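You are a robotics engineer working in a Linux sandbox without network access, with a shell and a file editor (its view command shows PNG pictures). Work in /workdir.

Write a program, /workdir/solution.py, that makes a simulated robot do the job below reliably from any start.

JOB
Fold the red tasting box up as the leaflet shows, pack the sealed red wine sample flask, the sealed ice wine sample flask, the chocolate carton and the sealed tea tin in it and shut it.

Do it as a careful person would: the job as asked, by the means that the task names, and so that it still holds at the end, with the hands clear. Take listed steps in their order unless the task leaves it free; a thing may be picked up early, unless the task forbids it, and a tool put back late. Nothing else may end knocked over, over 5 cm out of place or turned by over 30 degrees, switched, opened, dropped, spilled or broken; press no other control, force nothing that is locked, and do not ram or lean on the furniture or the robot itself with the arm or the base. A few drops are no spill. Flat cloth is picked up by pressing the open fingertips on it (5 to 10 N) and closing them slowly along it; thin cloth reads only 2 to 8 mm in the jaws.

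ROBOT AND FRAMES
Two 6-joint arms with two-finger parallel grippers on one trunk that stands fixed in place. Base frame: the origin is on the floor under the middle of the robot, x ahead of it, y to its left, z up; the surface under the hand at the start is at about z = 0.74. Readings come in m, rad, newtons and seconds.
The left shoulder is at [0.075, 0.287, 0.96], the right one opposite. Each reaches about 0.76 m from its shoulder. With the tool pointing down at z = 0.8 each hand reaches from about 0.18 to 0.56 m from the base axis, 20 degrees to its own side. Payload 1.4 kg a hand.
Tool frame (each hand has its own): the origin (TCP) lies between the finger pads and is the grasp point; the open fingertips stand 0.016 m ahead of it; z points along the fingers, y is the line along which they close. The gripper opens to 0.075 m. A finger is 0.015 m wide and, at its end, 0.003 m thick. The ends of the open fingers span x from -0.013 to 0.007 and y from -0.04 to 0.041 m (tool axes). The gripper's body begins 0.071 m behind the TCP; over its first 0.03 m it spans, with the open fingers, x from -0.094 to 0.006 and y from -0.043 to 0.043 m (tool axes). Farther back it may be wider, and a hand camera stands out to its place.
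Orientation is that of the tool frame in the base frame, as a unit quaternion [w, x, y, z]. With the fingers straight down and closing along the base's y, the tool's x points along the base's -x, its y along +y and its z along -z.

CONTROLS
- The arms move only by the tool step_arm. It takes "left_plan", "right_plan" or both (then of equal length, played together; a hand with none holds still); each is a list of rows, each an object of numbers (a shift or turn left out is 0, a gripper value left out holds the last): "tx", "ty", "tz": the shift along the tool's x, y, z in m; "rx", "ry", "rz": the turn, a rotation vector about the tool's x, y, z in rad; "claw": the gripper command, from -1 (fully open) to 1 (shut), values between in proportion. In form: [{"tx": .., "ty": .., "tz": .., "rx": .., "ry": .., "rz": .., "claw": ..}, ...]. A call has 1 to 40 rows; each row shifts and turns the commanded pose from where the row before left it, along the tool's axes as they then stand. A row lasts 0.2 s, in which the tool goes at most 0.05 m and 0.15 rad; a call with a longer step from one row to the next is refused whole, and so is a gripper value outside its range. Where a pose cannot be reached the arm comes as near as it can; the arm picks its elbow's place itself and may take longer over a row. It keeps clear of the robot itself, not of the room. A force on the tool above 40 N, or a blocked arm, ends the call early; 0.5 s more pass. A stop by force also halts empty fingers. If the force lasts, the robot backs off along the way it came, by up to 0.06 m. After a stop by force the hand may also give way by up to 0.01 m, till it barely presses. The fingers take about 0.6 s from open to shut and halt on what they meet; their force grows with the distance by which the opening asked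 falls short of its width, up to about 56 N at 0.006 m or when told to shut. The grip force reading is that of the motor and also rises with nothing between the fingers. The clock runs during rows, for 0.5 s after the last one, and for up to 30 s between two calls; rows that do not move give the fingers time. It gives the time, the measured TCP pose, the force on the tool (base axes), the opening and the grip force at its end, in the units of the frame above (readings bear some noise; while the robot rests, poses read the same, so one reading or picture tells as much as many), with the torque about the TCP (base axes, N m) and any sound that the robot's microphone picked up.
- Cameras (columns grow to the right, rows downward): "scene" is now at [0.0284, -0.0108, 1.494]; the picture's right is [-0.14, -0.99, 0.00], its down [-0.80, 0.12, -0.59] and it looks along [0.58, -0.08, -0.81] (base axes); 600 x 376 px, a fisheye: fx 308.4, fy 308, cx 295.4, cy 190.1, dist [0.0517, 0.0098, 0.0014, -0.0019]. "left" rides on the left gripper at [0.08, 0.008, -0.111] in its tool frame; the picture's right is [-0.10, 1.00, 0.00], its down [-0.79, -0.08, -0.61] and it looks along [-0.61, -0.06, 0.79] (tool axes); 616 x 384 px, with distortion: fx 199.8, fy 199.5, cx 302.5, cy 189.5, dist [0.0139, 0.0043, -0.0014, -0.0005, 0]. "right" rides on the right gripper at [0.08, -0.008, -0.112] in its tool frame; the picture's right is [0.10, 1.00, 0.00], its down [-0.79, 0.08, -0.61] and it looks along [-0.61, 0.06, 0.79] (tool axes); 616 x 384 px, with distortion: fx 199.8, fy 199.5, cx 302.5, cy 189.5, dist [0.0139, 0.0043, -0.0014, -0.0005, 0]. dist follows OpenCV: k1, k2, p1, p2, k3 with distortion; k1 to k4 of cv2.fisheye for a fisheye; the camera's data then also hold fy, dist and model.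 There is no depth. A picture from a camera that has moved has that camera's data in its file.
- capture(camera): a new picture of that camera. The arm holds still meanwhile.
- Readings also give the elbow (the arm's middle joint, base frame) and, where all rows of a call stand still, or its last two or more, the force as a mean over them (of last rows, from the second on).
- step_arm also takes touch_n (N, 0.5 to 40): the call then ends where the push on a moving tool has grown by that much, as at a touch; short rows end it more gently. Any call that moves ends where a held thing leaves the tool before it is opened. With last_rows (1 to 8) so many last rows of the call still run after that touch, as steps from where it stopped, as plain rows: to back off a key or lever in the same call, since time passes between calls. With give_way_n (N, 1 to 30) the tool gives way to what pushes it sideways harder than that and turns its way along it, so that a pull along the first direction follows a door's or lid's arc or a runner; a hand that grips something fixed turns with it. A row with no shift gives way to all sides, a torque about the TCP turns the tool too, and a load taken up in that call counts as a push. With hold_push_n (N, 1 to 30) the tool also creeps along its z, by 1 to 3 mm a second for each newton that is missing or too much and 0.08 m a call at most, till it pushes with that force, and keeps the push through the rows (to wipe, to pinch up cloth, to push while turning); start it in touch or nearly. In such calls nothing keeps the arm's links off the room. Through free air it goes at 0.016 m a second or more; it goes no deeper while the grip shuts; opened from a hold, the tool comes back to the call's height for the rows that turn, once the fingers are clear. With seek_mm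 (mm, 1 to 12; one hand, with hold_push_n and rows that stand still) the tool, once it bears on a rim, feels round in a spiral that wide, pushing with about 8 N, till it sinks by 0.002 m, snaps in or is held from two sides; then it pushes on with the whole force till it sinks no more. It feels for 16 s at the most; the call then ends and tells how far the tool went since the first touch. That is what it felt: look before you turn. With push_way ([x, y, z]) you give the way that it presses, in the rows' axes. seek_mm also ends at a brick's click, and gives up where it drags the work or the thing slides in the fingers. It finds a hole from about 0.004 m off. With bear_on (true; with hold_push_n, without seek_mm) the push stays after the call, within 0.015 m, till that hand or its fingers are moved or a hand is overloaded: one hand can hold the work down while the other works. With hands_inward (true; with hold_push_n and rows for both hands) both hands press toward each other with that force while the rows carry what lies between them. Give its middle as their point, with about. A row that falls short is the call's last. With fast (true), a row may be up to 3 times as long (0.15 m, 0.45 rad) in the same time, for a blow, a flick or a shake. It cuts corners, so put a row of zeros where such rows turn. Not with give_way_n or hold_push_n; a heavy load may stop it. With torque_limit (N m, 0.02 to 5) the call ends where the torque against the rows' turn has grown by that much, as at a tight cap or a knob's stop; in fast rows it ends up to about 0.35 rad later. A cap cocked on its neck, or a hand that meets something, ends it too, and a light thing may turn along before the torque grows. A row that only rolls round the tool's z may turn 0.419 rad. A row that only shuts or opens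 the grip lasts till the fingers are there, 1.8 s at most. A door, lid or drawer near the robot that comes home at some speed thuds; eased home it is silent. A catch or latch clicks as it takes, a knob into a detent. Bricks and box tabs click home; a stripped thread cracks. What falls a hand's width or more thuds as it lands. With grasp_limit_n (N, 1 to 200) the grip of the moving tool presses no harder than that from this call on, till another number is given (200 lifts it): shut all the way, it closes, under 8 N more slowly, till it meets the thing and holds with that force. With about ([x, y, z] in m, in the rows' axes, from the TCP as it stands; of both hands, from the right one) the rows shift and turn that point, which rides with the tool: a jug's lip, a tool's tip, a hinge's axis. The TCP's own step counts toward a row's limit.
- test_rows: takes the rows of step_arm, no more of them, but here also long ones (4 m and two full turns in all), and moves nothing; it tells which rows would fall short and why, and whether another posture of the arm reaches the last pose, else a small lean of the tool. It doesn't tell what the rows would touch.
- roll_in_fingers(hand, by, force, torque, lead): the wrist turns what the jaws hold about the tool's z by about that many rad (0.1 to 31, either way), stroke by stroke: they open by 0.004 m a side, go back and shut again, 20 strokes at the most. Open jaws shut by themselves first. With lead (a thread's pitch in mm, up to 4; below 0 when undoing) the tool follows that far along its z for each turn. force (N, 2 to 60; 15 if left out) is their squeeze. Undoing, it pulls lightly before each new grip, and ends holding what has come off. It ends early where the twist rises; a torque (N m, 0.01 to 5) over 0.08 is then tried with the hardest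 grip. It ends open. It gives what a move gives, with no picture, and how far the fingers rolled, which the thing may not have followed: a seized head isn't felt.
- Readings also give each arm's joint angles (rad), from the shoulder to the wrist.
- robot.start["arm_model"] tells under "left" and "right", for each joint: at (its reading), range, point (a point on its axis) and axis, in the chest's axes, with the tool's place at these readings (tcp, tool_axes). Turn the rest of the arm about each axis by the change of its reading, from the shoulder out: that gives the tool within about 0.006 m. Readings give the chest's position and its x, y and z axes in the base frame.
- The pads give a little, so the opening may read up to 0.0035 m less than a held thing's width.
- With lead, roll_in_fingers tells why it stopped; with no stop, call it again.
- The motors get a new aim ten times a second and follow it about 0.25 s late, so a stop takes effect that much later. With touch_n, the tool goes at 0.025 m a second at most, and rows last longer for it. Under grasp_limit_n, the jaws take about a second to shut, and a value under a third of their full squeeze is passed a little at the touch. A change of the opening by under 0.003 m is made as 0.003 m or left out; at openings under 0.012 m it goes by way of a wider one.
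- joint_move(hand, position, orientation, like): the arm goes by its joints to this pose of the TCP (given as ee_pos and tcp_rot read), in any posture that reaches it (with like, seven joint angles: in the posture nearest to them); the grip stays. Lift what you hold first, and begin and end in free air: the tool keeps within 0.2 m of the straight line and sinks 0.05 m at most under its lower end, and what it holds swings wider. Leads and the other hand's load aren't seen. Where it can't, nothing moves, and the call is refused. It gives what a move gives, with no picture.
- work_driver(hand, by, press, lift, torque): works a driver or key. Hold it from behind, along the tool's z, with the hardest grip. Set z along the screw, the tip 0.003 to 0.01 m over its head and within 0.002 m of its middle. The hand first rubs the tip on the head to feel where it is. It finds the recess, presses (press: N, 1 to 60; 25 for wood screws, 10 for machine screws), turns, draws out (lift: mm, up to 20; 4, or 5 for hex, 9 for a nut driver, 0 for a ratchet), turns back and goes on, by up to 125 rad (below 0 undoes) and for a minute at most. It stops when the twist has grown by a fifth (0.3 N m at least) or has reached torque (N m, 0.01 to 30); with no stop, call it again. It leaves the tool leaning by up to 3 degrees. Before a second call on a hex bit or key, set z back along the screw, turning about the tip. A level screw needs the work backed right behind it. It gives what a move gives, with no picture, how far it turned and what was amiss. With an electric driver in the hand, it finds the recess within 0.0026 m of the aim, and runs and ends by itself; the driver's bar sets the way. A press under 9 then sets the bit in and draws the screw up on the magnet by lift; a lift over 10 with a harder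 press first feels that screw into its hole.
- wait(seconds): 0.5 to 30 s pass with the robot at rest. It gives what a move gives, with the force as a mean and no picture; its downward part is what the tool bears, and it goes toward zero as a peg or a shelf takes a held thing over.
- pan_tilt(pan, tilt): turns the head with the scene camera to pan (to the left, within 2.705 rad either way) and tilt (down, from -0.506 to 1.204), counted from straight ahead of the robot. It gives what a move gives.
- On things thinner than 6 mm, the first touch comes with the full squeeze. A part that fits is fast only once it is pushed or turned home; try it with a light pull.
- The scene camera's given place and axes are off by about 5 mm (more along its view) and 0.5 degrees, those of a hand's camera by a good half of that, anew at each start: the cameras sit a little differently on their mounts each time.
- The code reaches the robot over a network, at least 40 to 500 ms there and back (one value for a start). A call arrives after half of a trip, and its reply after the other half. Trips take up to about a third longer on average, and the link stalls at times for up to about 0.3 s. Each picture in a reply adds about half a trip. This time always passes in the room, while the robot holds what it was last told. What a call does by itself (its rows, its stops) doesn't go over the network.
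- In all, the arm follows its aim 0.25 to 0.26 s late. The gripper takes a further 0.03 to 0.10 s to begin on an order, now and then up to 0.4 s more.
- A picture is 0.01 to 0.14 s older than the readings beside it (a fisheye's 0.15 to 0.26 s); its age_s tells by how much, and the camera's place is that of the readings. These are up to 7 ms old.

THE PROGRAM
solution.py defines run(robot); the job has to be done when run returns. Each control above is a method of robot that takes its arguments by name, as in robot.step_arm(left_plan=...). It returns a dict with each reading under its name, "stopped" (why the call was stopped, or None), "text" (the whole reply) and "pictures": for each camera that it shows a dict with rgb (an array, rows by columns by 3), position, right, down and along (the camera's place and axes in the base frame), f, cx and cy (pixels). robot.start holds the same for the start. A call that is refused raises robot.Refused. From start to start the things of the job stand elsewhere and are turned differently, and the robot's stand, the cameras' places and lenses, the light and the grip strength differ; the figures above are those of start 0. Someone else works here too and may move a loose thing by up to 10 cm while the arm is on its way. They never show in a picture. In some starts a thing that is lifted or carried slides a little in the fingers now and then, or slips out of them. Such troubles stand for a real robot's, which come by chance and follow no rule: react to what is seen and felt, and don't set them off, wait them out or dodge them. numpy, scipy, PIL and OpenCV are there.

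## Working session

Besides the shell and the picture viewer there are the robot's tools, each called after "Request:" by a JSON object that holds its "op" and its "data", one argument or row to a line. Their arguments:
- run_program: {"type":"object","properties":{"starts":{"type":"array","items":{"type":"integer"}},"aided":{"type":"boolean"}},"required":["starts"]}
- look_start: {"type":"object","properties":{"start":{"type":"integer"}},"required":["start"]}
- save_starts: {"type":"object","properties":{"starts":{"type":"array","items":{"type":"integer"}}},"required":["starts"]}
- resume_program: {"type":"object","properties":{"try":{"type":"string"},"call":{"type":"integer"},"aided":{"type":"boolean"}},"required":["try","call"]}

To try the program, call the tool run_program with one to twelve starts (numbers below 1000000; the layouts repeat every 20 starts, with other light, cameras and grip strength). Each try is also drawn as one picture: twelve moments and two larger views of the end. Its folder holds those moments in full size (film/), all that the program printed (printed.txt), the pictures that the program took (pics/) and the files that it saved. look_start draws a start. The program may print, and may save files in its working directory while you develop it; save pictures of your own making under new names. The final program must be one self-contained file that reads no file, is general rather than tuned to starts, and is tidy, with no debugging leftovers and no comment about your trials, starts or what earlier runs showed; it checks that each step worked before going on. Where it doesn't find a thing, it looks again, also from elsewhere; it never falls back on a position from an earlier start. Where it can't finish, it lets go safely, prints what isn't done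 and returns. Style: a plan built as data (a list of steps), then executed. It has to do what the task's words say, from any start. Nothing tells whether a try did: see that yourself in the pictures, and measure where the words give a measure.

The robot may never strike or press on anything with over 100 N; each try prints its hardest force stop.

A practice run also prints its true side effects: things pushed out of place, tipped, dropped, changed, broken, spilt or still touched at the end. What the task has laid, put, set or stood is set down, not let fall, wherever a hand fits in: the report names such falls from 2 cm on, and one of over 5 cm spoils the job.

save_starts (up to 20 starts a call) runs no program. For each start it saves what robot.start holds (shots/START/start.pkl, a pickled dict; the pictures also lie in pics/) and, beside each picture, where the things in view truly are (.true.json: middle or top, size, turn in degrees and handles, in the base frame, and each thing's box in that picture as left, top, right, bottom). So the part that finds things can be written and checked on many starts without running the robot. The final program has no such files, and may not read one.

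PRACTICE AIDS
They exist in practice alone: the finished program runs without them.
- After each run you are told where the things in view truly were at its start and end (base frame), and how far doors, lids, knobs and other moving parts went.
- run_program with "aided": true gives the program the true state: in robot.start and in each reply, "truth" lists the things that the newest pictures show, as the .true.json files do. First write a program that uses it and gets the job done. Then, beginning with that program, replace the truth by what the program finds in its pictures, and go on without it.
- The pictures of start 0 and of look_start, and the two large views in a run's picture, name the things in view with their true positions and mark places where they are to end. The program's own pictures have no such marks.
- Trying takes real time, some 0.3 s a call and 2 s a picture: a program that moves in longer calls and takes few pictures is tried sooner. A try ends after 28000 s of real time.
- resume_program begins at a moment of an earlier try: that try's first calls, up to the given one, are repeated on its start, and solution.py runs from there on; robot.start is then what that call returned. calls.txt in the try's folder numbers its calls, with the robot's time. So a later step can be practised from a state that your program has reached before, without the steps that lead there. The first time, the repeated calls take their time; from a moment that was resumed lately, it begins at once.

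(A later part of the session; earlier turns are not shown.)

```bash
cd /workdir && cat /tmp/mc1.txt | head -80; ps aux | grep -c dry; wc -l src/*.py; cat dev/dryall.sh
```

```text
6
   77 src/a_math.py
  119 src/b_arm.py
  125 src/c_box.py
  282 src/d_see.py
  128 src/d_things.py
  229 src/e_rig.py
  199 src/f_steps.py
  348 src/g_fold.py
  144 src/h_lid.py
  154 src/i_pack.py
   97 src/z_run.py
 1902 total
export OMP_NUM_THREADS=1 OPENBLAS_NUM_THREADS=1
(echo ${@:-$(seq 0 19)}) | tr ' ' '\n' | xargs -P2 -n1 python3 /workdir/dev/dry.py | sed -E 's/File "solution.py", line [0-9]+, in (run|main|carry_out)( \/ )?//g' | sort -n | cut -c1-330
```

```bash
cd /workdir && cat src/z_run.py && cat dev/final.py
```

```text
# ---------------------------------------------------------------- the job

def folded(crease, least):
    return lambda rig: rig.belief.angles[crease] >= least


def is_shut(rig):
    angles = rig.belief.angles
    return angles['back wall'] > 82 and angles['back wall'] + angles['lid'] > 176


# A step: what it is for, what does it and with which arguments, what tells that it is done (None: having run), and
# which creases are looked at afterward.
Step = namedtuple('Step', 'purpose act arguments done watch', defaults=((), None, ()))
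PLAN = [
    Step('find the flat box', calibrate),
    Step('find the samples', locate_all),
    Step('choose where to fold the box', choose_bench),
    *(Step(f'set the {name} aside', set_aside, (name,), partial(is_aside, name=name))
      for name, item in ITEMS.items() if not item.flask),
    Step('fold the right side up', raise_side, ('right',), folded('right side', 72), ['right side']),
    Step('slide the box into place', slide_to_bench, (), lambda rig: is_at(rig, rig.course[-1])),
    Step('find the samples again', locate_all),
    *(Step(f'take the {name} out of the way', set_aside, (name,), partial(is_aside, name=name)) for name in ITEMS),
    Step('fold the left side up', raise_side, ('left',), folded('left side', 72), ['left side']),
    *(Step(f'fold the {h} {end} ear in', fold_ear, (h, end), folded(f'{h} {end} ear', 74), [f'{h} {end} ear'])
      for h in HANDS for end in ('back', 'front')),
    Step('fold the front wall up', tip_tray, ('front wall', TIPS_FORWARD, 200, 380), folded('front wall', 28),
         ['front wall']),
    Step('roll the inner wall in and press its tabs home', close_front, ('left',), is_latched,
         ['inner wall', 'right side']),
    Step('fold the back wall up', tip_tray, ('back wall', TIPS_BACK, 18, 345), folded('back wall', 26), ['back wall']),
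    *(Step(f'pack the {name}', pack, (name,), partial(is_packed, name=name)) for name in ITEMS),
    Step('bring the tray to the middle', slide, ([MIDDLE],), partial(is_at, place=MIDDLE)),
    *(Step(f'fold the {h} wing in', fold_lid_flap, (h, f'{h} wing', WING), folded(f'{h} wing', 85.5),
           ['lid', f'{h} wing']) for h in HANDS),
    Step('fold the tuck in', fold_lid_flap, ('right', 'tuck', TUCK), folded('tuck', 52), ['lid', 'tuck']),
    Step('spread the sides', spread_sides),
    Step('shut the lid', shut_lid, ('left',), is_shut, ['lid', 'tuck'])]


def let_go(rig):
    """Put back a sample that is still held, stop pressing, open the fingers and lift both hands."""
    for hand, origin in rig.load.items():
        if rig.width(hand) > 15:
            rig.travel({hand: rig.lifted(hand, origin, 40)})
            rig.go({hand: [origin]}, step=12)
    rig.load = {}
    rig.go({h: [Aim(*rig.tool(h), min(rig.width(h) + 14, OPEN), NO_PUSH)] * 3 for h in HANDS}, gap=-np.inf)
    up = {h: rig.lifted(h, rig.aim[h], 85) for h in HANDS}
    rig.go_any([{h: [aim._replace(R=turn(U, -SIGN[h] * lean) @ aim.R)] for h, aim in up.items()} for lean in (0, 10, 20)],
               step=15, grasp_limit_n=200)
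    for hand in HANDS:
        rig.pin(hand)
    rig.show(*HANDS, tag='pinned')  # dev


def carry_out(rig, step, tries=5):
    """Work at a step till it is done. After a mishap, let go and take stock before trying again."""
    mishap = None
    for attempt in range(tries + 1):
        try:
            if mishap:
                let_go(rig)
                survey(rig, step.watch)
                mishap = None
            if attempt and step.watch:
                measure(rig, step.watch)
            if step.done and step.done(rig):
                return
            if attempt < tries:
                rig.say(f'== #{rig.calls} {step.purpose} {attempt or ""}')  # dev
                rig.attempt = attempt
                step.act(rig, *step.arguments)
                if not step.done:
                    return
        except (Failed, rig.robot.Refused) as error:
            mishap = error
            rig.say(f'#{rig.calls} MISHAP {error}')  # dev
    raise Failed(mishap or f'{tries} tries did not do it')


def run(robot):
    rig = Rig(robot)
    for index, step in enumerate(PLAN):
        try:
            carry_out(rig, step)
        except Failed as error:
            print(f'Could not {step.purpose}: {error}.')
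            print('Not done:', '; '.join(later.purpose for later in PLAN[index:]))
            for withdraw in (let_go, park):
                with suppress(Failed, robot.Refused):
                    withdraw(rig)
            return
    print('The box is folded, packed and shut.')


# builds the final solution.py (no harness, no dev lines)
import glob
s=''.join(l for f in sorted(glob.glob('/workdir/src/*.py')) for l in open(f) if not l.rstrip().endswith('# dev'))
open('/workdir/solution.py','w').write(s.rstrip()+'\n')
```

```bash
cd /workdir && cat src/a_math.py src/b_arm.py src/c_box.py
```

```text
"""Fold the red tasting box, pack the four samples in it and shut it.

Lengths are in mm, forces in N and angles in degrees, except for joint angles and rotation vectors (rad).
The box frame has its origin on the table under the middle of the box's floor, u toward the lid, v to the left.
"""
import re
from collections import namedtuple
from contextlib import suppress
from functools import partial

import cv2
import numpy as np
from scipy.spatial.distance import cdist
from scipy.spatial.transform import Rotation

HANDS = ('left', 'right')
SIGN = {'left': 1, 'right': -1}
OTHER = {'left': 'right', 'right': 'left'}
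TABLE = 740.0
U, V, UP = np.eye(3)
MIRROR = np.diag([1.0, -1.0, 1.0])


class Failed(Exception):
    """A step that cannot be done."""


class OutOfReach(Failed):
    """A path that the arms cannot follow."""


def vec(*values):
    return np.array(values, float)


def norm(a):
    return float(np.linalg.norm(a))


def cos(degrees):
    return np.cos(np.radians(degrees))


def sin(degrees):
    return np.sin(np.radians(degrees))


def bearing(x, y):
    return np.degrees(np.arctan2(y, x))


def matrix(rotvec):
    return cv2.Rodrigues(np.array(rotvec, float))[0]


def rotvec(R):
    return Rotation.from_matrix(R).as_rotvec()


def turn(axis, degrees):
    return matrix(np.radians(degrees) * np.asarray(axis))


def down(yaw=0, pitch=0, roll=0):
    """Tool axes. At zero the fingers point down, with the camera toward the robot; a negative pitch leans the
    hand toward its camera, a negative roll to the camera's left."""
    return turn(UP, yaw) @ turn(V, pitch) @ turn(U, roll) @ np.diag([-1.0, 1.0, -1.0])


def mirrored(hand, a):
    """A point or tool axes, given for the left hand, for this hand."""
    a = np.array(a, float)
    if hand == 'left':
        return a
    return MIRROR @ a @ MIRROR if a.ndim == 2 else MIRROR @ a


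# ---------------------------------------------------------------- the arms

JOINTS = [0, 1, 3, 4, 5, 6]
TIP = 16.0
OPEN = 75.0
SHELF_X, SHELF_Z = 168, 865
STIFFNESS = 1000 * vec(75, 70, 75, 12, 11, 10)
# Spread of the errors of an arm: joint zeros, base shift and turn, sag, backlash, camera shift and turn.
ARM_SPREAD = np.repeat([0.02, 0.05, 6, 0.015, 0.003, 0.01, 0.005, 2, 0.004], [3, 3, 3, 3, 2, 2, 2, 3, 3])


def finger_balls():
    balls = []
    for back, radius in ((3, 2), (9, 2.5), (16, 3.2), (24, 4.4), (33, 6), (44, 9), (56, 12.5), (68, 14)):
        width = 12.5 + 0.85 * back + 1.4 * max(0, back - 50)
        for x in np.linspace(6 - radius, 6 - width + radius, int(width / (1.6 * radius + 1)) + 1):
            balls.append((x, radius, -back, radius))
    return np.array(balls)


FINGER = finger_balls()
PALM = np.array([(x, y, -91, 14) for x in (-6, -31, -57, -82) for y in (-34, -11, 11, 34)]
                + [(-44, 0, -back, 30) for back in (120, 145, 170, 190)] + [(-82, 0, -115, 18)]
                + [(x, 0, -134, 7) for x in range(-10, 80, 12)] + [(88, 0, -135, 20)], float)


def clearance(one, other):
    """The gap between two arms, each given by its balls as they truly lie and as they are commanded."""
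    return min((cdist(a[:, :3], b[:, :3]) - a[:, 3:] - b[:, 3]).min() for a, b in zip(one, other))


def shelf_clearance(balls):
    return (np.linalg.norm(np.maximum(balls[..., ::2] - [SHELF_X, SHELF_Z], 0), axis=-1) - balls[..., 3]).min()


class Arm:
    """Kinematics of one arm, up to the point between its fingertips."""

    def __init__(self, model, chest):
        self.zero = np.array(model['at'])[JOINTS]
        self.limits = np.array(model['range'])[JOINTS]
        self.points = 1000 * (np.array(model['point'])[JOINTS] + chest)
        axes = np.array(model['axis'])[JOINTS]
        self.axes = axes / np.linalg.norm(axes, axis=1)[:, None]
        self.tool = Rotation.from_matrix(np.array(model['tool_axes']).T).as_matrix()
        self.tip = 1000 * (np.array(model['tcp']) + chest) + TIP * self.tool[:, 2]

    def pose(self, q):
        """The tip, the tool axes, and a point on and the direction of each joint's axis."""
        R, shift, points, axes = np.eye(3), np.zeros(3), [], []
        for point, axis, angle in zip(self.points, self.axes, q - self.zero):
            points.append(R @ point + shift)
            axes.append(R @ axis)
            step = matrix(axis * angle)
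            shift = shift + R @ (point - step @ point)
            R = R @ step
        return R @ self.tip + shift, R @ self.tool, np.array(points), np.array(axes)

    def jacobian(self, q):
        tip, R, points, axes = self.pose(q)
        return tip, R, np.vstack([np.cross(axes, tip - points).T, axes.T])

    def pressing(self, q, wrench):
        """The command under which the soft joints, held at q, press with this force and torque."""
        return q + self.jacobian(q)[2].T @ wrench / STIFFNESS

    def solve(self, tip, R, q):
        """The joint angles near q for this pose, and by how much they miss it."""
        for _ in range(40):
            at, axes, J = self.jacobian(q)
            miss = np.r_[tip - at, 200 * rotvec(R @ axes.T)]
            if norm(miss) < 0.02:
                break
            J[3:] *= 200
            step = J.T @ np.linalg.solve(J @ J.T + 10 * np.eye(6), miss)
            q = q + step * min(1, 0.4 / np.abs(step).max())
        return q, norm(miss)

    def posture(self, tip, R):
        """The joint angles for a pose with the elbow up and the wrist not flipped."""
        q = vec(0.6, 0.6, 1.7, 0.7, 1.57, 0)
        q[5] = np.radians(bearing(*(self.pose(q)[1].T @ R[:, 0])[:2])) * np.sign(self.axes[5] @ self.tool[:, 2])
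        q = self.solve(tip, R, q)[0]
        q[5] = (q[5] + np.pi) % (2 * np.pi) - np.pi
        return q

    def room(self, q):
        """How far the joints are from their stops."""
        return min((q - self.limits[:, 0]).min(), (self.limits[:, 1] - q).min())

    def error_effects(self, q):
        """The pose as read, and the shift and turn at the tip that each error of ARM_SPREAD brings."""
        tip, R, points, axes = self.pose(q)
        J = np.vstack([np.cross(axes, tip - points).T, axes.T])
        load = np.zeros(6)
        for mass, middle, last in ((1.4, points[1:3].mean(0), 1), (1.0, points[2:4].mean(0), 2),
                                   (0.8, points[4], 3), (0.7, points[5] + 40 * R[:, 2], 5)):
            load[:last + 1] -= 0.0098 * mass * np.cross(axes, middle - points)[:last + 1, 2]
        eye, nil = np.eye(3), np.zeros((3, 3))
        base = np.block([[eye, np.cross(eye, tip - points[0]).T], [nil, eye]])
        mount = np.block([[R, np.cross(R.T, R @ vec(-80, 0, 127)).T], [nil, R]])
        return tip, R, np.hstack([J, base, (J * load)[:, 1:5], (J * np.tanh(load / 0.05))[:, 3:5], mount])

    def balls(self, q, width):
        """Balls (x, y, z, radius) that fill the fingers, the hand and the arm."""
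        tip, R, points, axes = self.pose(q)
        finger = FINGER + [0, width / 2, 0, 0]
        hand = np.vstack([finger, finger * [1, -1, 1, 1], PALM])
        hand[:, :3] = hand[:, :3] @ R.T + tip
        wrist = points[5] - 35.3 * R[:, 2]
        out = (points[4] - wrist) / norm(points[4] - wrist)
        elbow = points[2] + np.cross(points[3] - points[2], axes[2]) * 0.2
        links = [(wrist + out * d, 33) for d in (45, 75)] + [((wrist + points[3]) / 2 + out * 35, 30)]
        links += [(points[3] + axes[3] * d, 36) for d in (-15, 15)] + [(points[2], 55)]
        links += [(elbow + (points[3] - elbow) * t, 34) for t in np.linspace(0.1, 0.9, 7)]
        links += [(points[1] + (points[2] - points[1]) * t, 40) for t in np.linspace(0, 0.8, 6)]
        return np.vstack([hand, [np.r_[middle, radius] for middle, radius in links]])


# ---------------------------------------------------------------- the box

CARD = 1.6
# A panel of the flat blank: what it hangs on, a point of its crease, the way out from the crease, its outline
# (which begins and ends at that crease) and those sides of the outline where further panels hang on it.
Panel = namedtuple('Panel', 'parent hinge out outline creases')


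def blank():
    def both(half):
        return half + [(u, -v) for u, v in half[::-1]]

    panels = {
        'floor': (None, (0, 0), (1, 0), both([(-65, 106), (65, 106)]), (0, 1, 2)),
        'front wall': ('floor', (-65, 0), (-1, 0), both([(-65, 106), (-117, 106)]), (1,)),
        'wall top': ('front wall', (-117, 0), (-1, 0), both([(-117, 104), (-121, 104)]), (1,)),
        'inner wall': ('wall top', (-121, 0), (-1, 0), both([(-121, 103.6), (-171.5, 100.8), (-171.5, 76),
                                                             (-173.5, 75), (-173.5, 41), (-171.5, 40)]), ()),
        'back wall': ('floor', (65, 0), (1, 0), both([(65, 106), (117, 106)]), (1,)),
        'lid': ('back wall', (117, 0), (1, 0), both([(117, 102), (238.2, 102)]), (0, 1, 2)),
        'tuck': ('lid', (238.2, 0), (1, 0), both([(238.2, 98.1), (283.2, 86)]), ())}
    for side, s in SIGN.items():
        for name, parent, hinge, out, outline, creases in (
                ('side', 'floor', (0, 106), (0, 1), [(-62.5, 106), (-62.5, 157.2), (62.5, 157.2), (62.5, 106)], (0, 2)),
                ('front ear', side + ' side', (-62.5, 130), (-1, 0),
                 [(-62.5, 157.2), (-102, 156.2), (-121.7, 146.3), (-121.7, 108), (-62.5, 108)], ()),
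                ('back ear', side + ' side', (62.5, 130), (1, 0),
                 [(62.5, 157.2), (99.8, 156.1), (119.3, 146.1), (119.3, 108), (62.5, 108)], ()),
                ('wing', 'lid', (170, 102), (0, 1),
                 [(120.9, 102), (127.3, 118.2), (142.7, 132.1), (170.2, 147.1), (216.3, 147), (234.1, 102)], ())):
            panels[f'{side} {name}'] = (parent, vec(1, s) * hinge, vec(1, s) * out, vec(1, s) * outline, creases)
    return {name: Panel(parent, vec(*hinge, 0), vec(*out, 0), np.pad(np.array(outline, float), ((0, 0), (0, 1))), creases)
            for name, (parent, hinge, out, outline, creases) in panels.items()}


PANELS = blank()
CREASES = list(PANELS)[1:]
# The angles at which each crease may be found; the lid's and the inner wall's together with those that carry them.
POSTURES = {crease: [{crease: angle} for angle in range(0, 97, 4)] for crease in CREASES}
POSTURES['lid'] = [{'back wall': back, 'lid': lid} for back in range(30, 91, 6) for lid in range(-6, 91, 6)
                   if back > 80 or back + lid < 125]
POSTURES['inner wall'] = [{'front wall': wall, 'wall top': roll, 'inner wall': roll}
                          for wall in range(36, 91, 6) for roll in range(0, 91, 6) if wall < 80 or roll > 80]


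def placed(angles):
    """For each panel, the turn and shift that take it from the flat blank to its place in the box frame."""
    places = {'floor': (np.eye(3), UP * CARD / 2)}
    for name in CREASES:
        panel = PANELS[name]
        R, shift = places[panel.parent]
        fold = turn(np.cross(panel.out, UP), angles.get(name, 0))
        places[name] = (R @ fold, shift + R @ (panel.hinge - fold @ panel.hinge))
    return places


def lineage(name):
    """The creases between a panel and the floor."""
    return [name] + lineage(PANELS[name].parent) if name in CREASES else []


def bounds(outline):
    """Outward normals and offsets of the sides of an outline's convex hull."""
    hull = cv2.convexHull(outline[:, :2].astype(np.float32))[:, 0].astype(float)
    along = np.roll(hull, -1, 0) - hull
    normals = np.c_[along[:, 1], -along[:, 0]] / np.linalg.norm(along, axis=1)[:, None]
    return normals, (hull * normals).sum(1)


BOUNDS = {name: bounds(panel.outline) for name, panel in PANELS.items()}


def beyond(name, points):
    """How far points, given as on the flat blank, lie outside a panel's outline."""
    normals, offsets = BOUNDS[name]
    return (points[:, :2] @ normals.T - offsets).max(1)


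def card_clearance(angles, balls):
    """The gap between the card and some balls."""
    gaps = []
    for name, (R, shift) in placed(angles).items():
        flat = (balls[:, :3] - shift) @ R
        gaps.append(np.hypot(np.maximum(beyond(name, flat), 0), flat[:, 2]) - balls[:, 3])
    return np.min(gaps)


def rim_samples(spacing=4):
    """Points along the panels' outlines: panel, place, outward direction and whether the card is cut there."""
    samples = []
    for index, panel in enumerate(PANELS.values()):
        ends = np.roll(panel.outline, -1, 0)
        sense = np.sign(np.cross(panel.outline, ends)[:, 2].sum())
        for side, (a, b) in enumerate(zip(panel.outline, ends)):
            count = int(norm(b - a) / spacing - 0.5)
            cut = side not in panel.creases and side < len(ends) - 1
            samples += [(index, a + (b - a) * (k + 1) / (count + 1), sense * np.cross(b - a, UP) / norm(b - a), cut)
                        for k in range(count)]
    return [np.array(column) for column in zip(*samples)]


def face_samples(spacing=14):
    """Points spread over the panels: panel and place."""
    grid = np.mgrid[-175:290:spacing, -154:160:spacing, 0:1].reshape(3, -1).T.astype(float)
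    inside = [grid[beyond(name, grid) < 0] for name in PANELS]
    return np.repeat(np.arange(len(inside)), [len(part) for part in inside]), np.vstack(inside)


RIM_PANEL, RIM, RIM_OUT, RIM_CUT = rim_samples()
FACE_PANEL, FACE = face_samples()
SPACE = np.mgrid[-180:290:17, -160:161:20, 0:200:19].reshape(3, -1).T.astype(float)
MOVED_BY = np.array([[crease in lineage(name) for crease in CREASES] for name in PANELS])


def first_hit(places, eye, targets):
    """Where rays from the eye first meet the card, in parts of the way to their targets (infinite if never)."""
    first = np.full(len(targets), np.inf)
    for name, (R, shift) in places.items():
        start, rays = (eye - shift) @ R, (targets - eye) @ R
        part = -start[2] / np.where(np.abs(rays[:, 2]) < 1e-9, 1e-9, rays[:, 2])
        hit = (part > 0) & (beyond(name, start + part[:, None] * rays) < 0.5)
        first = np.where(hit, np.minimum(first, part), first)
    return first
```

```bash
cd /workdir && cat src/e_rig.py src/f_steps.py
```

```text
# ---------------------------------------------------------------- moving

# Where the fingertips are to be in the base frame, the grip's width (None: as it is), and the force and torque
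# with which they are to press there.
Aim = namedtuple('Aim', 'tip R width wrench')
NO_PUSH = np.zeros(6)


def blend(a, b, part):
    return Aim(a.tip + (b.tip - a.tip) * part, a.R @ matrix(rotvec(a.R.T @ b.R) * part),
               a.width + (b.width - a.width) * part, a.wrench + (b.wrench - a.wrench) * part)


def as_steps(command, rows):
    """Aims and their commands as rows of step_arm, each a step from the command before."""
    for aim, (tip, R) in rows:
        (last_tip, last_R), command = command, (tip, R)
        shift = (tip - last_tip - TIP * (R - last_R)[:, 2]) @ last_R / 1000
        values = [*shift, *rotvec(last_R.T @ R), np.clip(1 - 2 * aim.width / OPEN, -1, 1)]
        yield dict(zip(('tx', 'ty', 'tz', 'rx', 'ry', 'rz', 'claw'), map(float, values)))


class Rig:
    """The robot, with what is known of its errors and of the box."""

    def __init__(self, robot):
        self.robot, self.reply = robot, robot.start
        self.arms = {h: Arm(robot.start['arm_model'][h], np.array(robot.start['chest position'])) for h in HANDS}
        self.belief = Belief(self.arms)
        self.bias = {h: np.zeros(6) for h in HANDS}
        self.command = {h: self.read(h) for h in HANDS}
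        self.aim = {h: Aim(*self.tool(h), self.width(h), NO_PUSH) for h in HANDS}
        self.spots, self.headings, self.load, self.course, self.clicks, self.attempt = {}, {}, {}, [], 0, 0

    def call(self, control, **arguments):
        reply = getattr(self.robot, control)(**arguments)
        if 'left_ee_pos' in reply:
            self.reply = reply
        self.clicks += (reply.get('heard') or '').count('click')
        return reply

    def read(self, hand):
        w, x, y, z = self.reply[hand + '_tcp_rot']
        R = Rotation.from_quat([x, y, z, w]).as_matrix()
        return 1000 * np.array(self.reply[hand + '_ee_pos']) + TIP * R[:, 2], R

    def q(self, hand):
        return self.arms[hand].solve(*self.read(hand), np.array(self.reply[hand + '_joint angles'])[JOINTS])[0]

    def width(self, hand):
        return 1000 * self.reply[hand + '_gripper_width']

    def tool(self, hand):
        return self.belief.tool(hand, self.q(hand))

    def at(self, hand, point=(0, 0, 0)):
        """Where a point of the tool, given from the tip, truly is in the box frame."""
        tip, R = self.tool(hand)
        return self.belief.in_box(tip + R @ point)

    def pose(self, place, R, width=None, point=(0, 0, 0), force=(0, 0, 0)):
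        """The Aim that puts a point of the tool at a place and presses there, all given in the box frame."""
        origin, axes = self.belief.box
        lever, force = axes @ R @ point, axes @ force
        return Aim(origin + axes @ place - lever, axes @ R, width, np.r_[force, np.cross(lever, force)])

    def stance(self, hand, q, aim):
        """The joints' command for an aim that they reach at q, and the arm's balls, both true and as commanded."""
        arm, width = self.arms[hand], aim.width or 0
        command = np.clip(arm.pressing(q, aim.wrench) + self.bias[hand], *(arm.limits + [0.013, -0.013]).T)
        return command, np.array([self.belief.balls(hand, q, width), arm.balls(command, width)])

    def route(self, paths, step, swing, gap):
        """Cut the hands' paths into rows. Gives each hand's aims and commands, row by row."""
        aims, q = dict(self.aim), {h: self.q(h) for h in HANDS}
        balls = {h: self.stance(h, q[h], aims[h])[1] for h in HANDS}
        least_gap = min(gap, clearance(*balls.values()) - 3)
        rows = {h: [] for h in paths}
        for k in range(max(map(len, paths.values()))):
            goals = {h: path[min(k, len(path) - 1)] for h, path in paths.items()}
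            goals = {h: g._replace(width=aims[h].width) if g.width is None else g for h, g in goals.items()}
            count = int(np.ceil(max(max(norm(g.tip - aims[h].tip) / step, norm(rotvec(aims[h].R.T @ g.R)) / swing,
                                        norm((g.wrench - aims[h].wrench)[:3]) / 2.5, 1) for h, g in goals.items())))
            for i in range(count):
                for h, goal in goals.items():
                    aim, arm = blend(aims[h], goal, (i + 1) / count), self.arms[h]
                    q[h], miss = self.belief.joints(h, aim.tip, aim.R, q[h])
                    command, balls[h] = self.stance(h, q[h], aim)
                    if miss > 1 or arm.room(q[h]) < -0.01 or shelf_clearance(balls[h]) < 1:
                        raise OutOfReach(f'the {h} hand cannot reach {self.belief.in_box(aim.tip).round()}')
                    rows[h].append((aim, arm.pose(command)[:2]))
                if clearance(*balls.values()) < least_gap:
                    raise OutOfReach('the hands would meet')
            aims.update(goals)
        return rows

    def go(self, paths, step=30, swing=0.11, gap=5, slips=2, **options):
        """Take each hand through its list of aims, both in step and a gap apart, by at most step (mm) and swing (rad)
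        a row. It goes on after a few stops for card that slides out from between the fingers."""
        rows = self.route(paths, step, swing, gap)
        while any(rows.values()):
            plans = {h + '_plan': list(as_steps(self.command[h], rows[h][:40])) for h in rows}
            reply = self.call('step_arm', **plans, **options)
            cut = re.search(r'(?:stopped in|out of reach.*?) row (\d+)', reply['text'])
            done = int(cut[1]) if cut else 40
            for h in rows:
                (self.aim[h], self.command[h]), rows[h] = rows[h][:done][-1], rows[h][done:]
            if reply['stopped']:
                remainder = {h: [self.aim[h]] + [aim for aim, _ in rows.get(h, [])] for h in HANDS}
                for h in HANDS:
                    self.start_anew(h)
                if 'left the tool' in reply['stopped']:
                    if slips and not self.load:
                        return self.go(remainder, step + 1, swing + 0.005, gap, slips - 1, **options)
                    self.load = {}
            if reply['stopped'] or 'out of reach' in reply['text']:
                raise Failed(f"a move was cut short ({reply['stopped'] or 'out of reach'})")

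    def go_any(self, choices, **options):
        """Go by the first of some choices of paths that the arms can follow."""
        for paths in choices[:-1]:
            with suppress(OutOfReach):
                return self.go(paths, **options)
        self.go(choices[-1], **options)

    def descend(self, hand, path, step):
        """Go through a path, at whose end nothing may hold the fingers up."""
        self.go({hand: path}, step=step)
        if self.tool(hand)[0][2] > path[-1].tip[2] + 10:
            raise Failed(f'something is in the way of the {hand} hand')

    def start_anew(self, hand):
        """The robot has taken the hand's present pose for its command."""
        self.command[hand], self.aim[hand] = self.read(hand), Aim(*self.tool(hand), self.aim[hand].width, NO_PUSH)

    def pin(self, hand):
        """Give the robot the hand's command outright, in case a row that fell short has left it elsewhere."""
        tip, R = self.command[hand]
        self.call('joint_move', hand=hand, position=list((tip - TIP * R[:, 2]) / 1000),
                  orientation=list(np.roll(Rotation.from_matrix(R).as_quat(), 1)), like=self.reply[hand + '_joint angles'])

    def settle(self, *hands, within=1.5, tries=2):
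        """Work off what sag and friction leave between free hands and their aims."""
        for _ in range(tries):
            off = [h for h in hands if norm(self.tool(h)[0] - self.aim[h].tip) > within]
            if not off:
                return
            for h in off:
                q = self.q(h)
                wanted = self.belief.joints(h, self.aim[h].tip, self.aim[h].R, q)[0]
                self.bias[h] = np.clip(self.bias[h] + 0.8 * (wanted - q), -0.04, 0.04)
            self.go({h: [self.aim[h]] for h in off})

    def pinch(self, aims, **options):
        """Shut the fingers on the card at these aims."""
        self.go({h: [aim] * 2 for h, aim in aims.items()}, step=15, **options)
        if min(map(self.width, aims)) < CARD / 4:
            raise Failed('the fingers have missed the card')

    def wait(self, seconds):
        self.call('wait', seconds=seconds)

    def shoot(self, camera):
        picture = self.call('capture', camera=camera)['pictures'][camera]
        return Shot(camera, picture, {h: self.q(h) for h in HANDS}, {h: self.width(h) for h in HANDS})

    def learn(self, shot, radius=8):
        """Update the belief by a shot; the aims follow, so that the hands stay where they are."""
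        q = {h: self.belief.joints(h, aim.tip, aim.R, self.q(h))[0] for h, aim in self.aim.items()}
        counts = self.belief.update(shot, radius)
        self.aim = {h: Aim(*self.belief.tool(h, q[h]), aim.width, aim.wrench) for h, aim in self.aim.items()}
        return counts

    def look(self, camera, radius=8):
        return self.learn(self.shoot(camera), radius)

    def check(self, hand, shift=3):
        """Take a fresh look at the box, which may have slid, with this hand's camera or else another."""
        self.belief.loosen(shift)
        if not any(self.look(camera, 10) for camera in (hand, OTHER[hand], 'scene')):
            raise Failed('the box is not where it was')

    def posture(self, hand, aim):
        """The joint readings for an aim, the arm's balls there, and how freely it gets there (below 0: not at all)."""
        q, miss = self.belief.joints(hand, aim.tip, aim.R, self.arms[hand].posture(aim.tip, aim.R))
        balls = self.stance(hand, q, aim)[1]
        gap = min(shelf_clearance(balls), (balls[0, 2 * len(FINGER):] @ [0, 0, 1, -1]).min() - TABLE - 4)
        return q, balls, -miss if miss > 1 else min(300 * (self.arms[hand].room(q) - 0.05), 2 * gap - 8, 100 * (q[2] - 0.4))

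    def lifted(self, hand, aim, height):
        """An aim without its push and at least this high over the table, leaning if only that gets it there."""
        aim = aim._replace(tip=vec(*aim.tip[:2], max(aim.tip[2], TABLE + height)), wrench=NO_PUSH)
        axis = np.cross(aim.tip - self.arms[hand].points[0], UP)
        leaning = (aim._replace(R=turn(axis / norm(axis), lean) @ aim.R) for lean in range(0, 31, 5))
        return next((a for a in leaning if self.posture(hand, a)[2] > 0), aim)

    def card_gap(self, hand, aim):
        """The gap between the card and a hand there, with the sample that it may hold."""
        load = [np.r_[aim.tip + turn(UP, angle) @ U * 35, 9] for angle in range(0, 360, 45) if hand in self.load]
        return card_clearance(self.belief.angles, self.belief.in_box([*self.posture(hand, aim)[1][0], *load]))

    def over(self, hand, goal, height, start=None):
        """A path up to this height, or as much higher as the card needs, across as the joints take it, and down."""
        for level in range(height, 251, 30):
            ends = [self.lifted(hand, aim, level) for aim in (start or self.aim[hand], goal)]
            a, b = (self.posture(hand, aim)[0] for aim in ends)
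            across = [self.lifted(hand, Aim(*self.belief.tool(hand, a + (b - a) * k / 9), goal.width, NO_PUSH), level - 10)
                      for k in range(1, 9)]
            if all(self.card_gap(hand, aim) > 14 for aim in across):
                break
        return [ends[0], across[2], across[5], ends[1], goal]

    def travel(self, goals, height=85):
        """Take the hands over the work to their goals: together, one after the other, or by way of their rests."""
        paths = {h: self.over(h, goal, height) for h, goal in goals.items()}
        choices = [paths] + [{h: path if h == first else path[:1] * 3 + path for h, path in paths.items()} for first in goals]
        away = {h: self.over(h, rest(h), height) for h in goals}
        back = {h: self.over(h, goal, height, rest(h))[1:] for h, goal in goals.items()}
        for last in goals:
            choices.append({h: away[h] + away[h][-1:] * 3 + back[h] if h == last else path[:1] * 4 + path
                            for h, path in paths.items()})
        self.go_any(choices, step=40, swing=0.135)


def rest(hand):
    """Where a hand waits, out of the other one's way and out of the head camera's view of the box."""
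    return Aim(vec(300, 430 * SIGN[hand], 930), down(-30 * SIGN[hand], -10), None, NO_PUSH)


# ---------------------------------------------------------------- getting ready

# Poses of the left hand (ahead of the box, to its side, height, yaw, pitch, roll) from which it looks at the blank.
LOOKOUTS = [(20, 170, 130, -45, -15, 0), (-30, 130, 70, 20, -25, 0), (90, 130, 60, -10, -5, -25),
            (30, 170, 60, -10, -15, 15), (20, 110, 60, -60, -35, 0), (-40, 140, 60, -90, -5, 20),
            (20, 140, 60, -100, -10, -12), (40, 140, 70, -135, -10, 15), (0, 150, 90, -60, -15, 0)]


def park(rig, *hands, height=130):
    rig.travel({h: rest(h) for h in hands or HANDS}, height)


def calibrate(rig):
    """Find the blank, and learn from its outline where the hands truly are."""
    park(rig)
    rig.call('pan_tilt', pan=0, tilt=1.05)
    rig.wait(0.5)
    belief, shot = rig.belief, rig.shoot('scene')
    belief.assume(belief.PLACE, (400, 0, 0), 10)
    belief.search(shot, 240, range(-180, 180, 3))
    if not belief.update(shot, 8):
        raise Failed('the flat box is not to be seen')
    origin = np.clip(belief.box[0], (350, -70, TABLE), (400, 70, TABLE))
    fits = dict.fromkeys(HANDS, 0)
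    for *place, yaw, pitch, roll in LOOKOUTS:
        try:
            rig.go({h: [Aim(origin + mirrored(h, place), mirrored(h, down(yaw, pitch, roll)), 0, NO_PUSH)] * 3
                    for h in HANDS}, swing=0.13)
        except OutOfReach:
            continue
        for h in HANDS:
            fits[h] += bool(rig.look(h, 28))
    if min(fits.values()) < 5:
        raise Failed("the hands' cameras do not make out the flat box")
    belief.table, belief.leaflet = survey_table(belief, shot)


def is_inside(rig, spot):
    return beyond('floor', rig.belief.in_box([spot]))[0] < 0


def sight(rig, name, shot, near, span, yaws=ALL_YAWS):
    """Look for a sample in a shot. If it is there, note the x and y of its body and the way its cap points.
    In the box, where a cap shows poorly, that is the way in which it was put there."""
    item = ITEMS[name]
    spot = find_item(rig.belief, shot, item, near, span, 0, yaws)
    rig.spots.pop(name, None)
    rig.say('sight', name[:4], shot.camera, *(() if spot is None else (rig.belief.in_box(spot)[:2].round(), spot[2], round(cap_evidence(rig.belief, shot, item, spot), 2) if item.flask else '')))  # dev
    if spot is None:
        return False
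    if item.flask:
        is_known = name in rig.headings and is_inside(rig, spot)
        ahead = cos(spot[2] - rig.headings[name]) if is_known else cap_evidence(rig.belief, shot, item, spot)
        spot[2] += 180 * (ahead < 0)
    rig.spots[name] = spot
    return True


def middle(item, spot):
    """The middle of a sample, cap included, on the table."""
    return vec(*spot[:2], TABLE) + turn(UP, spot[2]) @ U * item.flask * CAP / 2


def footprint(item, spot):
    """Points round a sample, cap included, on the table."""
    half = vec(item.length + item.flask * CAP, item.width, 0) / 2 - item.corner * (U + V)
    rays = np.array([turn(UP, angle) @ U for angle in range(10, 360, 20)])
    return middle(item, spot) + (np.sign(rays) * half + item.corner * rays) @ turn(UP, spot[2]).T


def recognise(rig, shots, creases):
    """Fit the box to some shots, the head camera's first: with these creases as they are thought to be, and as the red
    in the pictures suggests. The fit that covers the red best is kept. Where none holds, search the table for the box."""
    belief, fits = rig.belief, []

    def revise():
        return any([belief.revise(shots, POSTURES[crease]) for crease in creases])

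    def fit():
        holds = 2 * sum(bool(rig.learn(shot, 10)) for shot in shots) > len(shots)
        if holds:
            fits.append((sum(belief.cover(shot, [{}])[0] for shot in shots), belief.x.copy(), belief.P.copy()))
        return holds

    belief.loosen(4)
    for crease in {c for name in creases for c in lineage(name)}:
        belief.expect(crease, belief.angles[crease], 7 if crease in creases else 4)
    rig.measured(creases)  # dev
    x, P = belief.x.copy(), belief.P.copy()
    fit()
    for searches in range(3):
        belief.x, belief.P = x.copy(), P.copy()
        for k in range(searches):
            rig.say('FAILED fit: searching')  # dev
            if k:
                revise()
            belief.search(shots[0], 140, range(-90, 91, 3))
        if (revise() or searches) and fit() and revise():
            fit()
        if fits:
            _, belief.x, belief.P = max(fits, key=lambda entry: entry[0])
            rig.cheat()  # dev
            rig.tell(','.join(creases))  # dev
            return
    belief.x, belief.P = x, P
    raise Failed('the box does not look as it should')


def survey(rig, creases=()):
    """Take the hands out of the way and find the box again with the head camera. Gives the shot."""
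    park(rig)
    shot = rig.shoot('scene')
    recognise(rig, [shot], creases)
    return shot


def measure(rig, creases):
    """Look at the box with all cameras, for the angles of some creases."""
    origin = np.clip(rig.belief.box[0], (330, -100, TABLE), (420, 100, TABLE))
    rig.travel({h: Aim(origin + mirrored(h, (-30, 185, 100)), mirrored(h, down(-10)), 0, NO_PUSH) for h in HANDS}, 100)
    recognise(rig, [rig.shoot(camera) for camera in ('scene', *HANDS)], creases)


def locate(rig, name, shot):
    """Find a sample in a shot of the head camera, or else with its hand's camera from a few places over the table."""
    hand, origin = ITEMS[name].hand, rig.belief.box[0]
    if sight(rig, name, shot, (430, origin[1] + 200 * SIGN[hand]), 330):
        return
    for x, y in ((320, 0), (300, 240), (480, 240), (480, 0), (380, 400)):
        above = vec(x, origin[1] + y * SIGN[hand], TABLE)
        rig.travel({hand: rig.lifted(hand, Aim(above, down(), OPEN, NO_PUSH), 150)})
        if sight(rig, name, rig.shoot(hand), above - 40 * U, 150):
            return
    raise Failed(f'the {name} is nowhere to be seen')


def locate_all(rig):
    """Find the samples that are not yet in the box."""
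    shot = survey(rig)
    for name in ITEMS:
        if name not in rig.spots or not is_inside(rig, rig.spots[name]):
            locate(rig, name, shot)


# ---------------------------------------------------------------- making room

# Where the box is best folded (x, y, yaw), and what it and the fingers then take up of the table, in the box frame.
BENCH, MIDDLE = vec(375, 0, 0), vec(340, 0, 0)
ELBOW_ROOM = bounds(np.array([(u, s * v) for u, v in ((-190, 165), (-20, 185), (50, 185), (220, 158), (292, 105))
                              for s in (1, -1)]))


def relative(place, points):
    """Points of the base frame in the frame of a box at this place."""
    return (points - vec(*place[:2], TABLE)) @ turn(UP, place[2])


def sweep_gaps(course, points):
    """The gaps between some points and the flat blank, all along a course."""
    places = np.vstack([np.linspace(a, b, 6) for a, b in zip(course, course[1:])])
    return np.array([min(beyond(name, relative(place, points)).min() for name in PANELS) for place in places])


def leaflet_gap(rig, place):
    """The gap between the leaflet and the flat blank at a place."""
    return away_from(rig.belief.leaflet, RIM[::3] @ turn(UP, place[2]).T + place).min()


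def choose_bench(rig):
    """Choose where to fold the box and by what course to slide it there, clear of the leaflet and the flasks."""
    flasks = np.vstack([footprint(item, rig.spots[name]) for name, item in ITEMS.items() if item.flask])

    def cost(place):
        crowding = max(0, 12 - leaflet_gap(rig, place)) + max(0, -away_from(ELBOW_ROOM, relative(place, flasks)).min())
        return norm((place - BENCH) / [25, 70, 7]) ** 2 + crowding

    start = rig.belief.place
    bench = min(BENCH + np.mgrid[-40:21:5, -120:41:5, -9:10:3].reshape(3, -1).T, key=cost)

    def course(detour):
        return [start, (start + bench) / 2 + detour, bench]

    def ease(detour):
        return (np.minimum(sweep_gaps(course(detour), flasks), 6).sum() + 5 * min(leaflet_gap(rig, course(detour)[1]), 10)
                - norm(detour) / 10)

    rig.course = course(max(np.mgrid[-30:31:15, -60:1:15, 0:1].reshape(3, -1).T, key=ease))
    rig.say('course', *np.round(rig.course), 'cost', round(cost(bench), 1), 'gaps', sweep_gaps(rig.course, flasks).round()[[0, 2, 5, 8, 11]], round(leaflet_gap(rig, bench)))  # dev


def room_beside(rig, points):
    """How far points lie from where the blank will slide and be folded."""
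    return min(sweep_gaps(rig.course, points).min() - 10, away_from(ELBOW_ROOM, relative(rig.course[-1], points)).min())


def is_at(rig, place):
    return (np.abs(rig.belief.place - place) < [9, 7, 3]).all()
```

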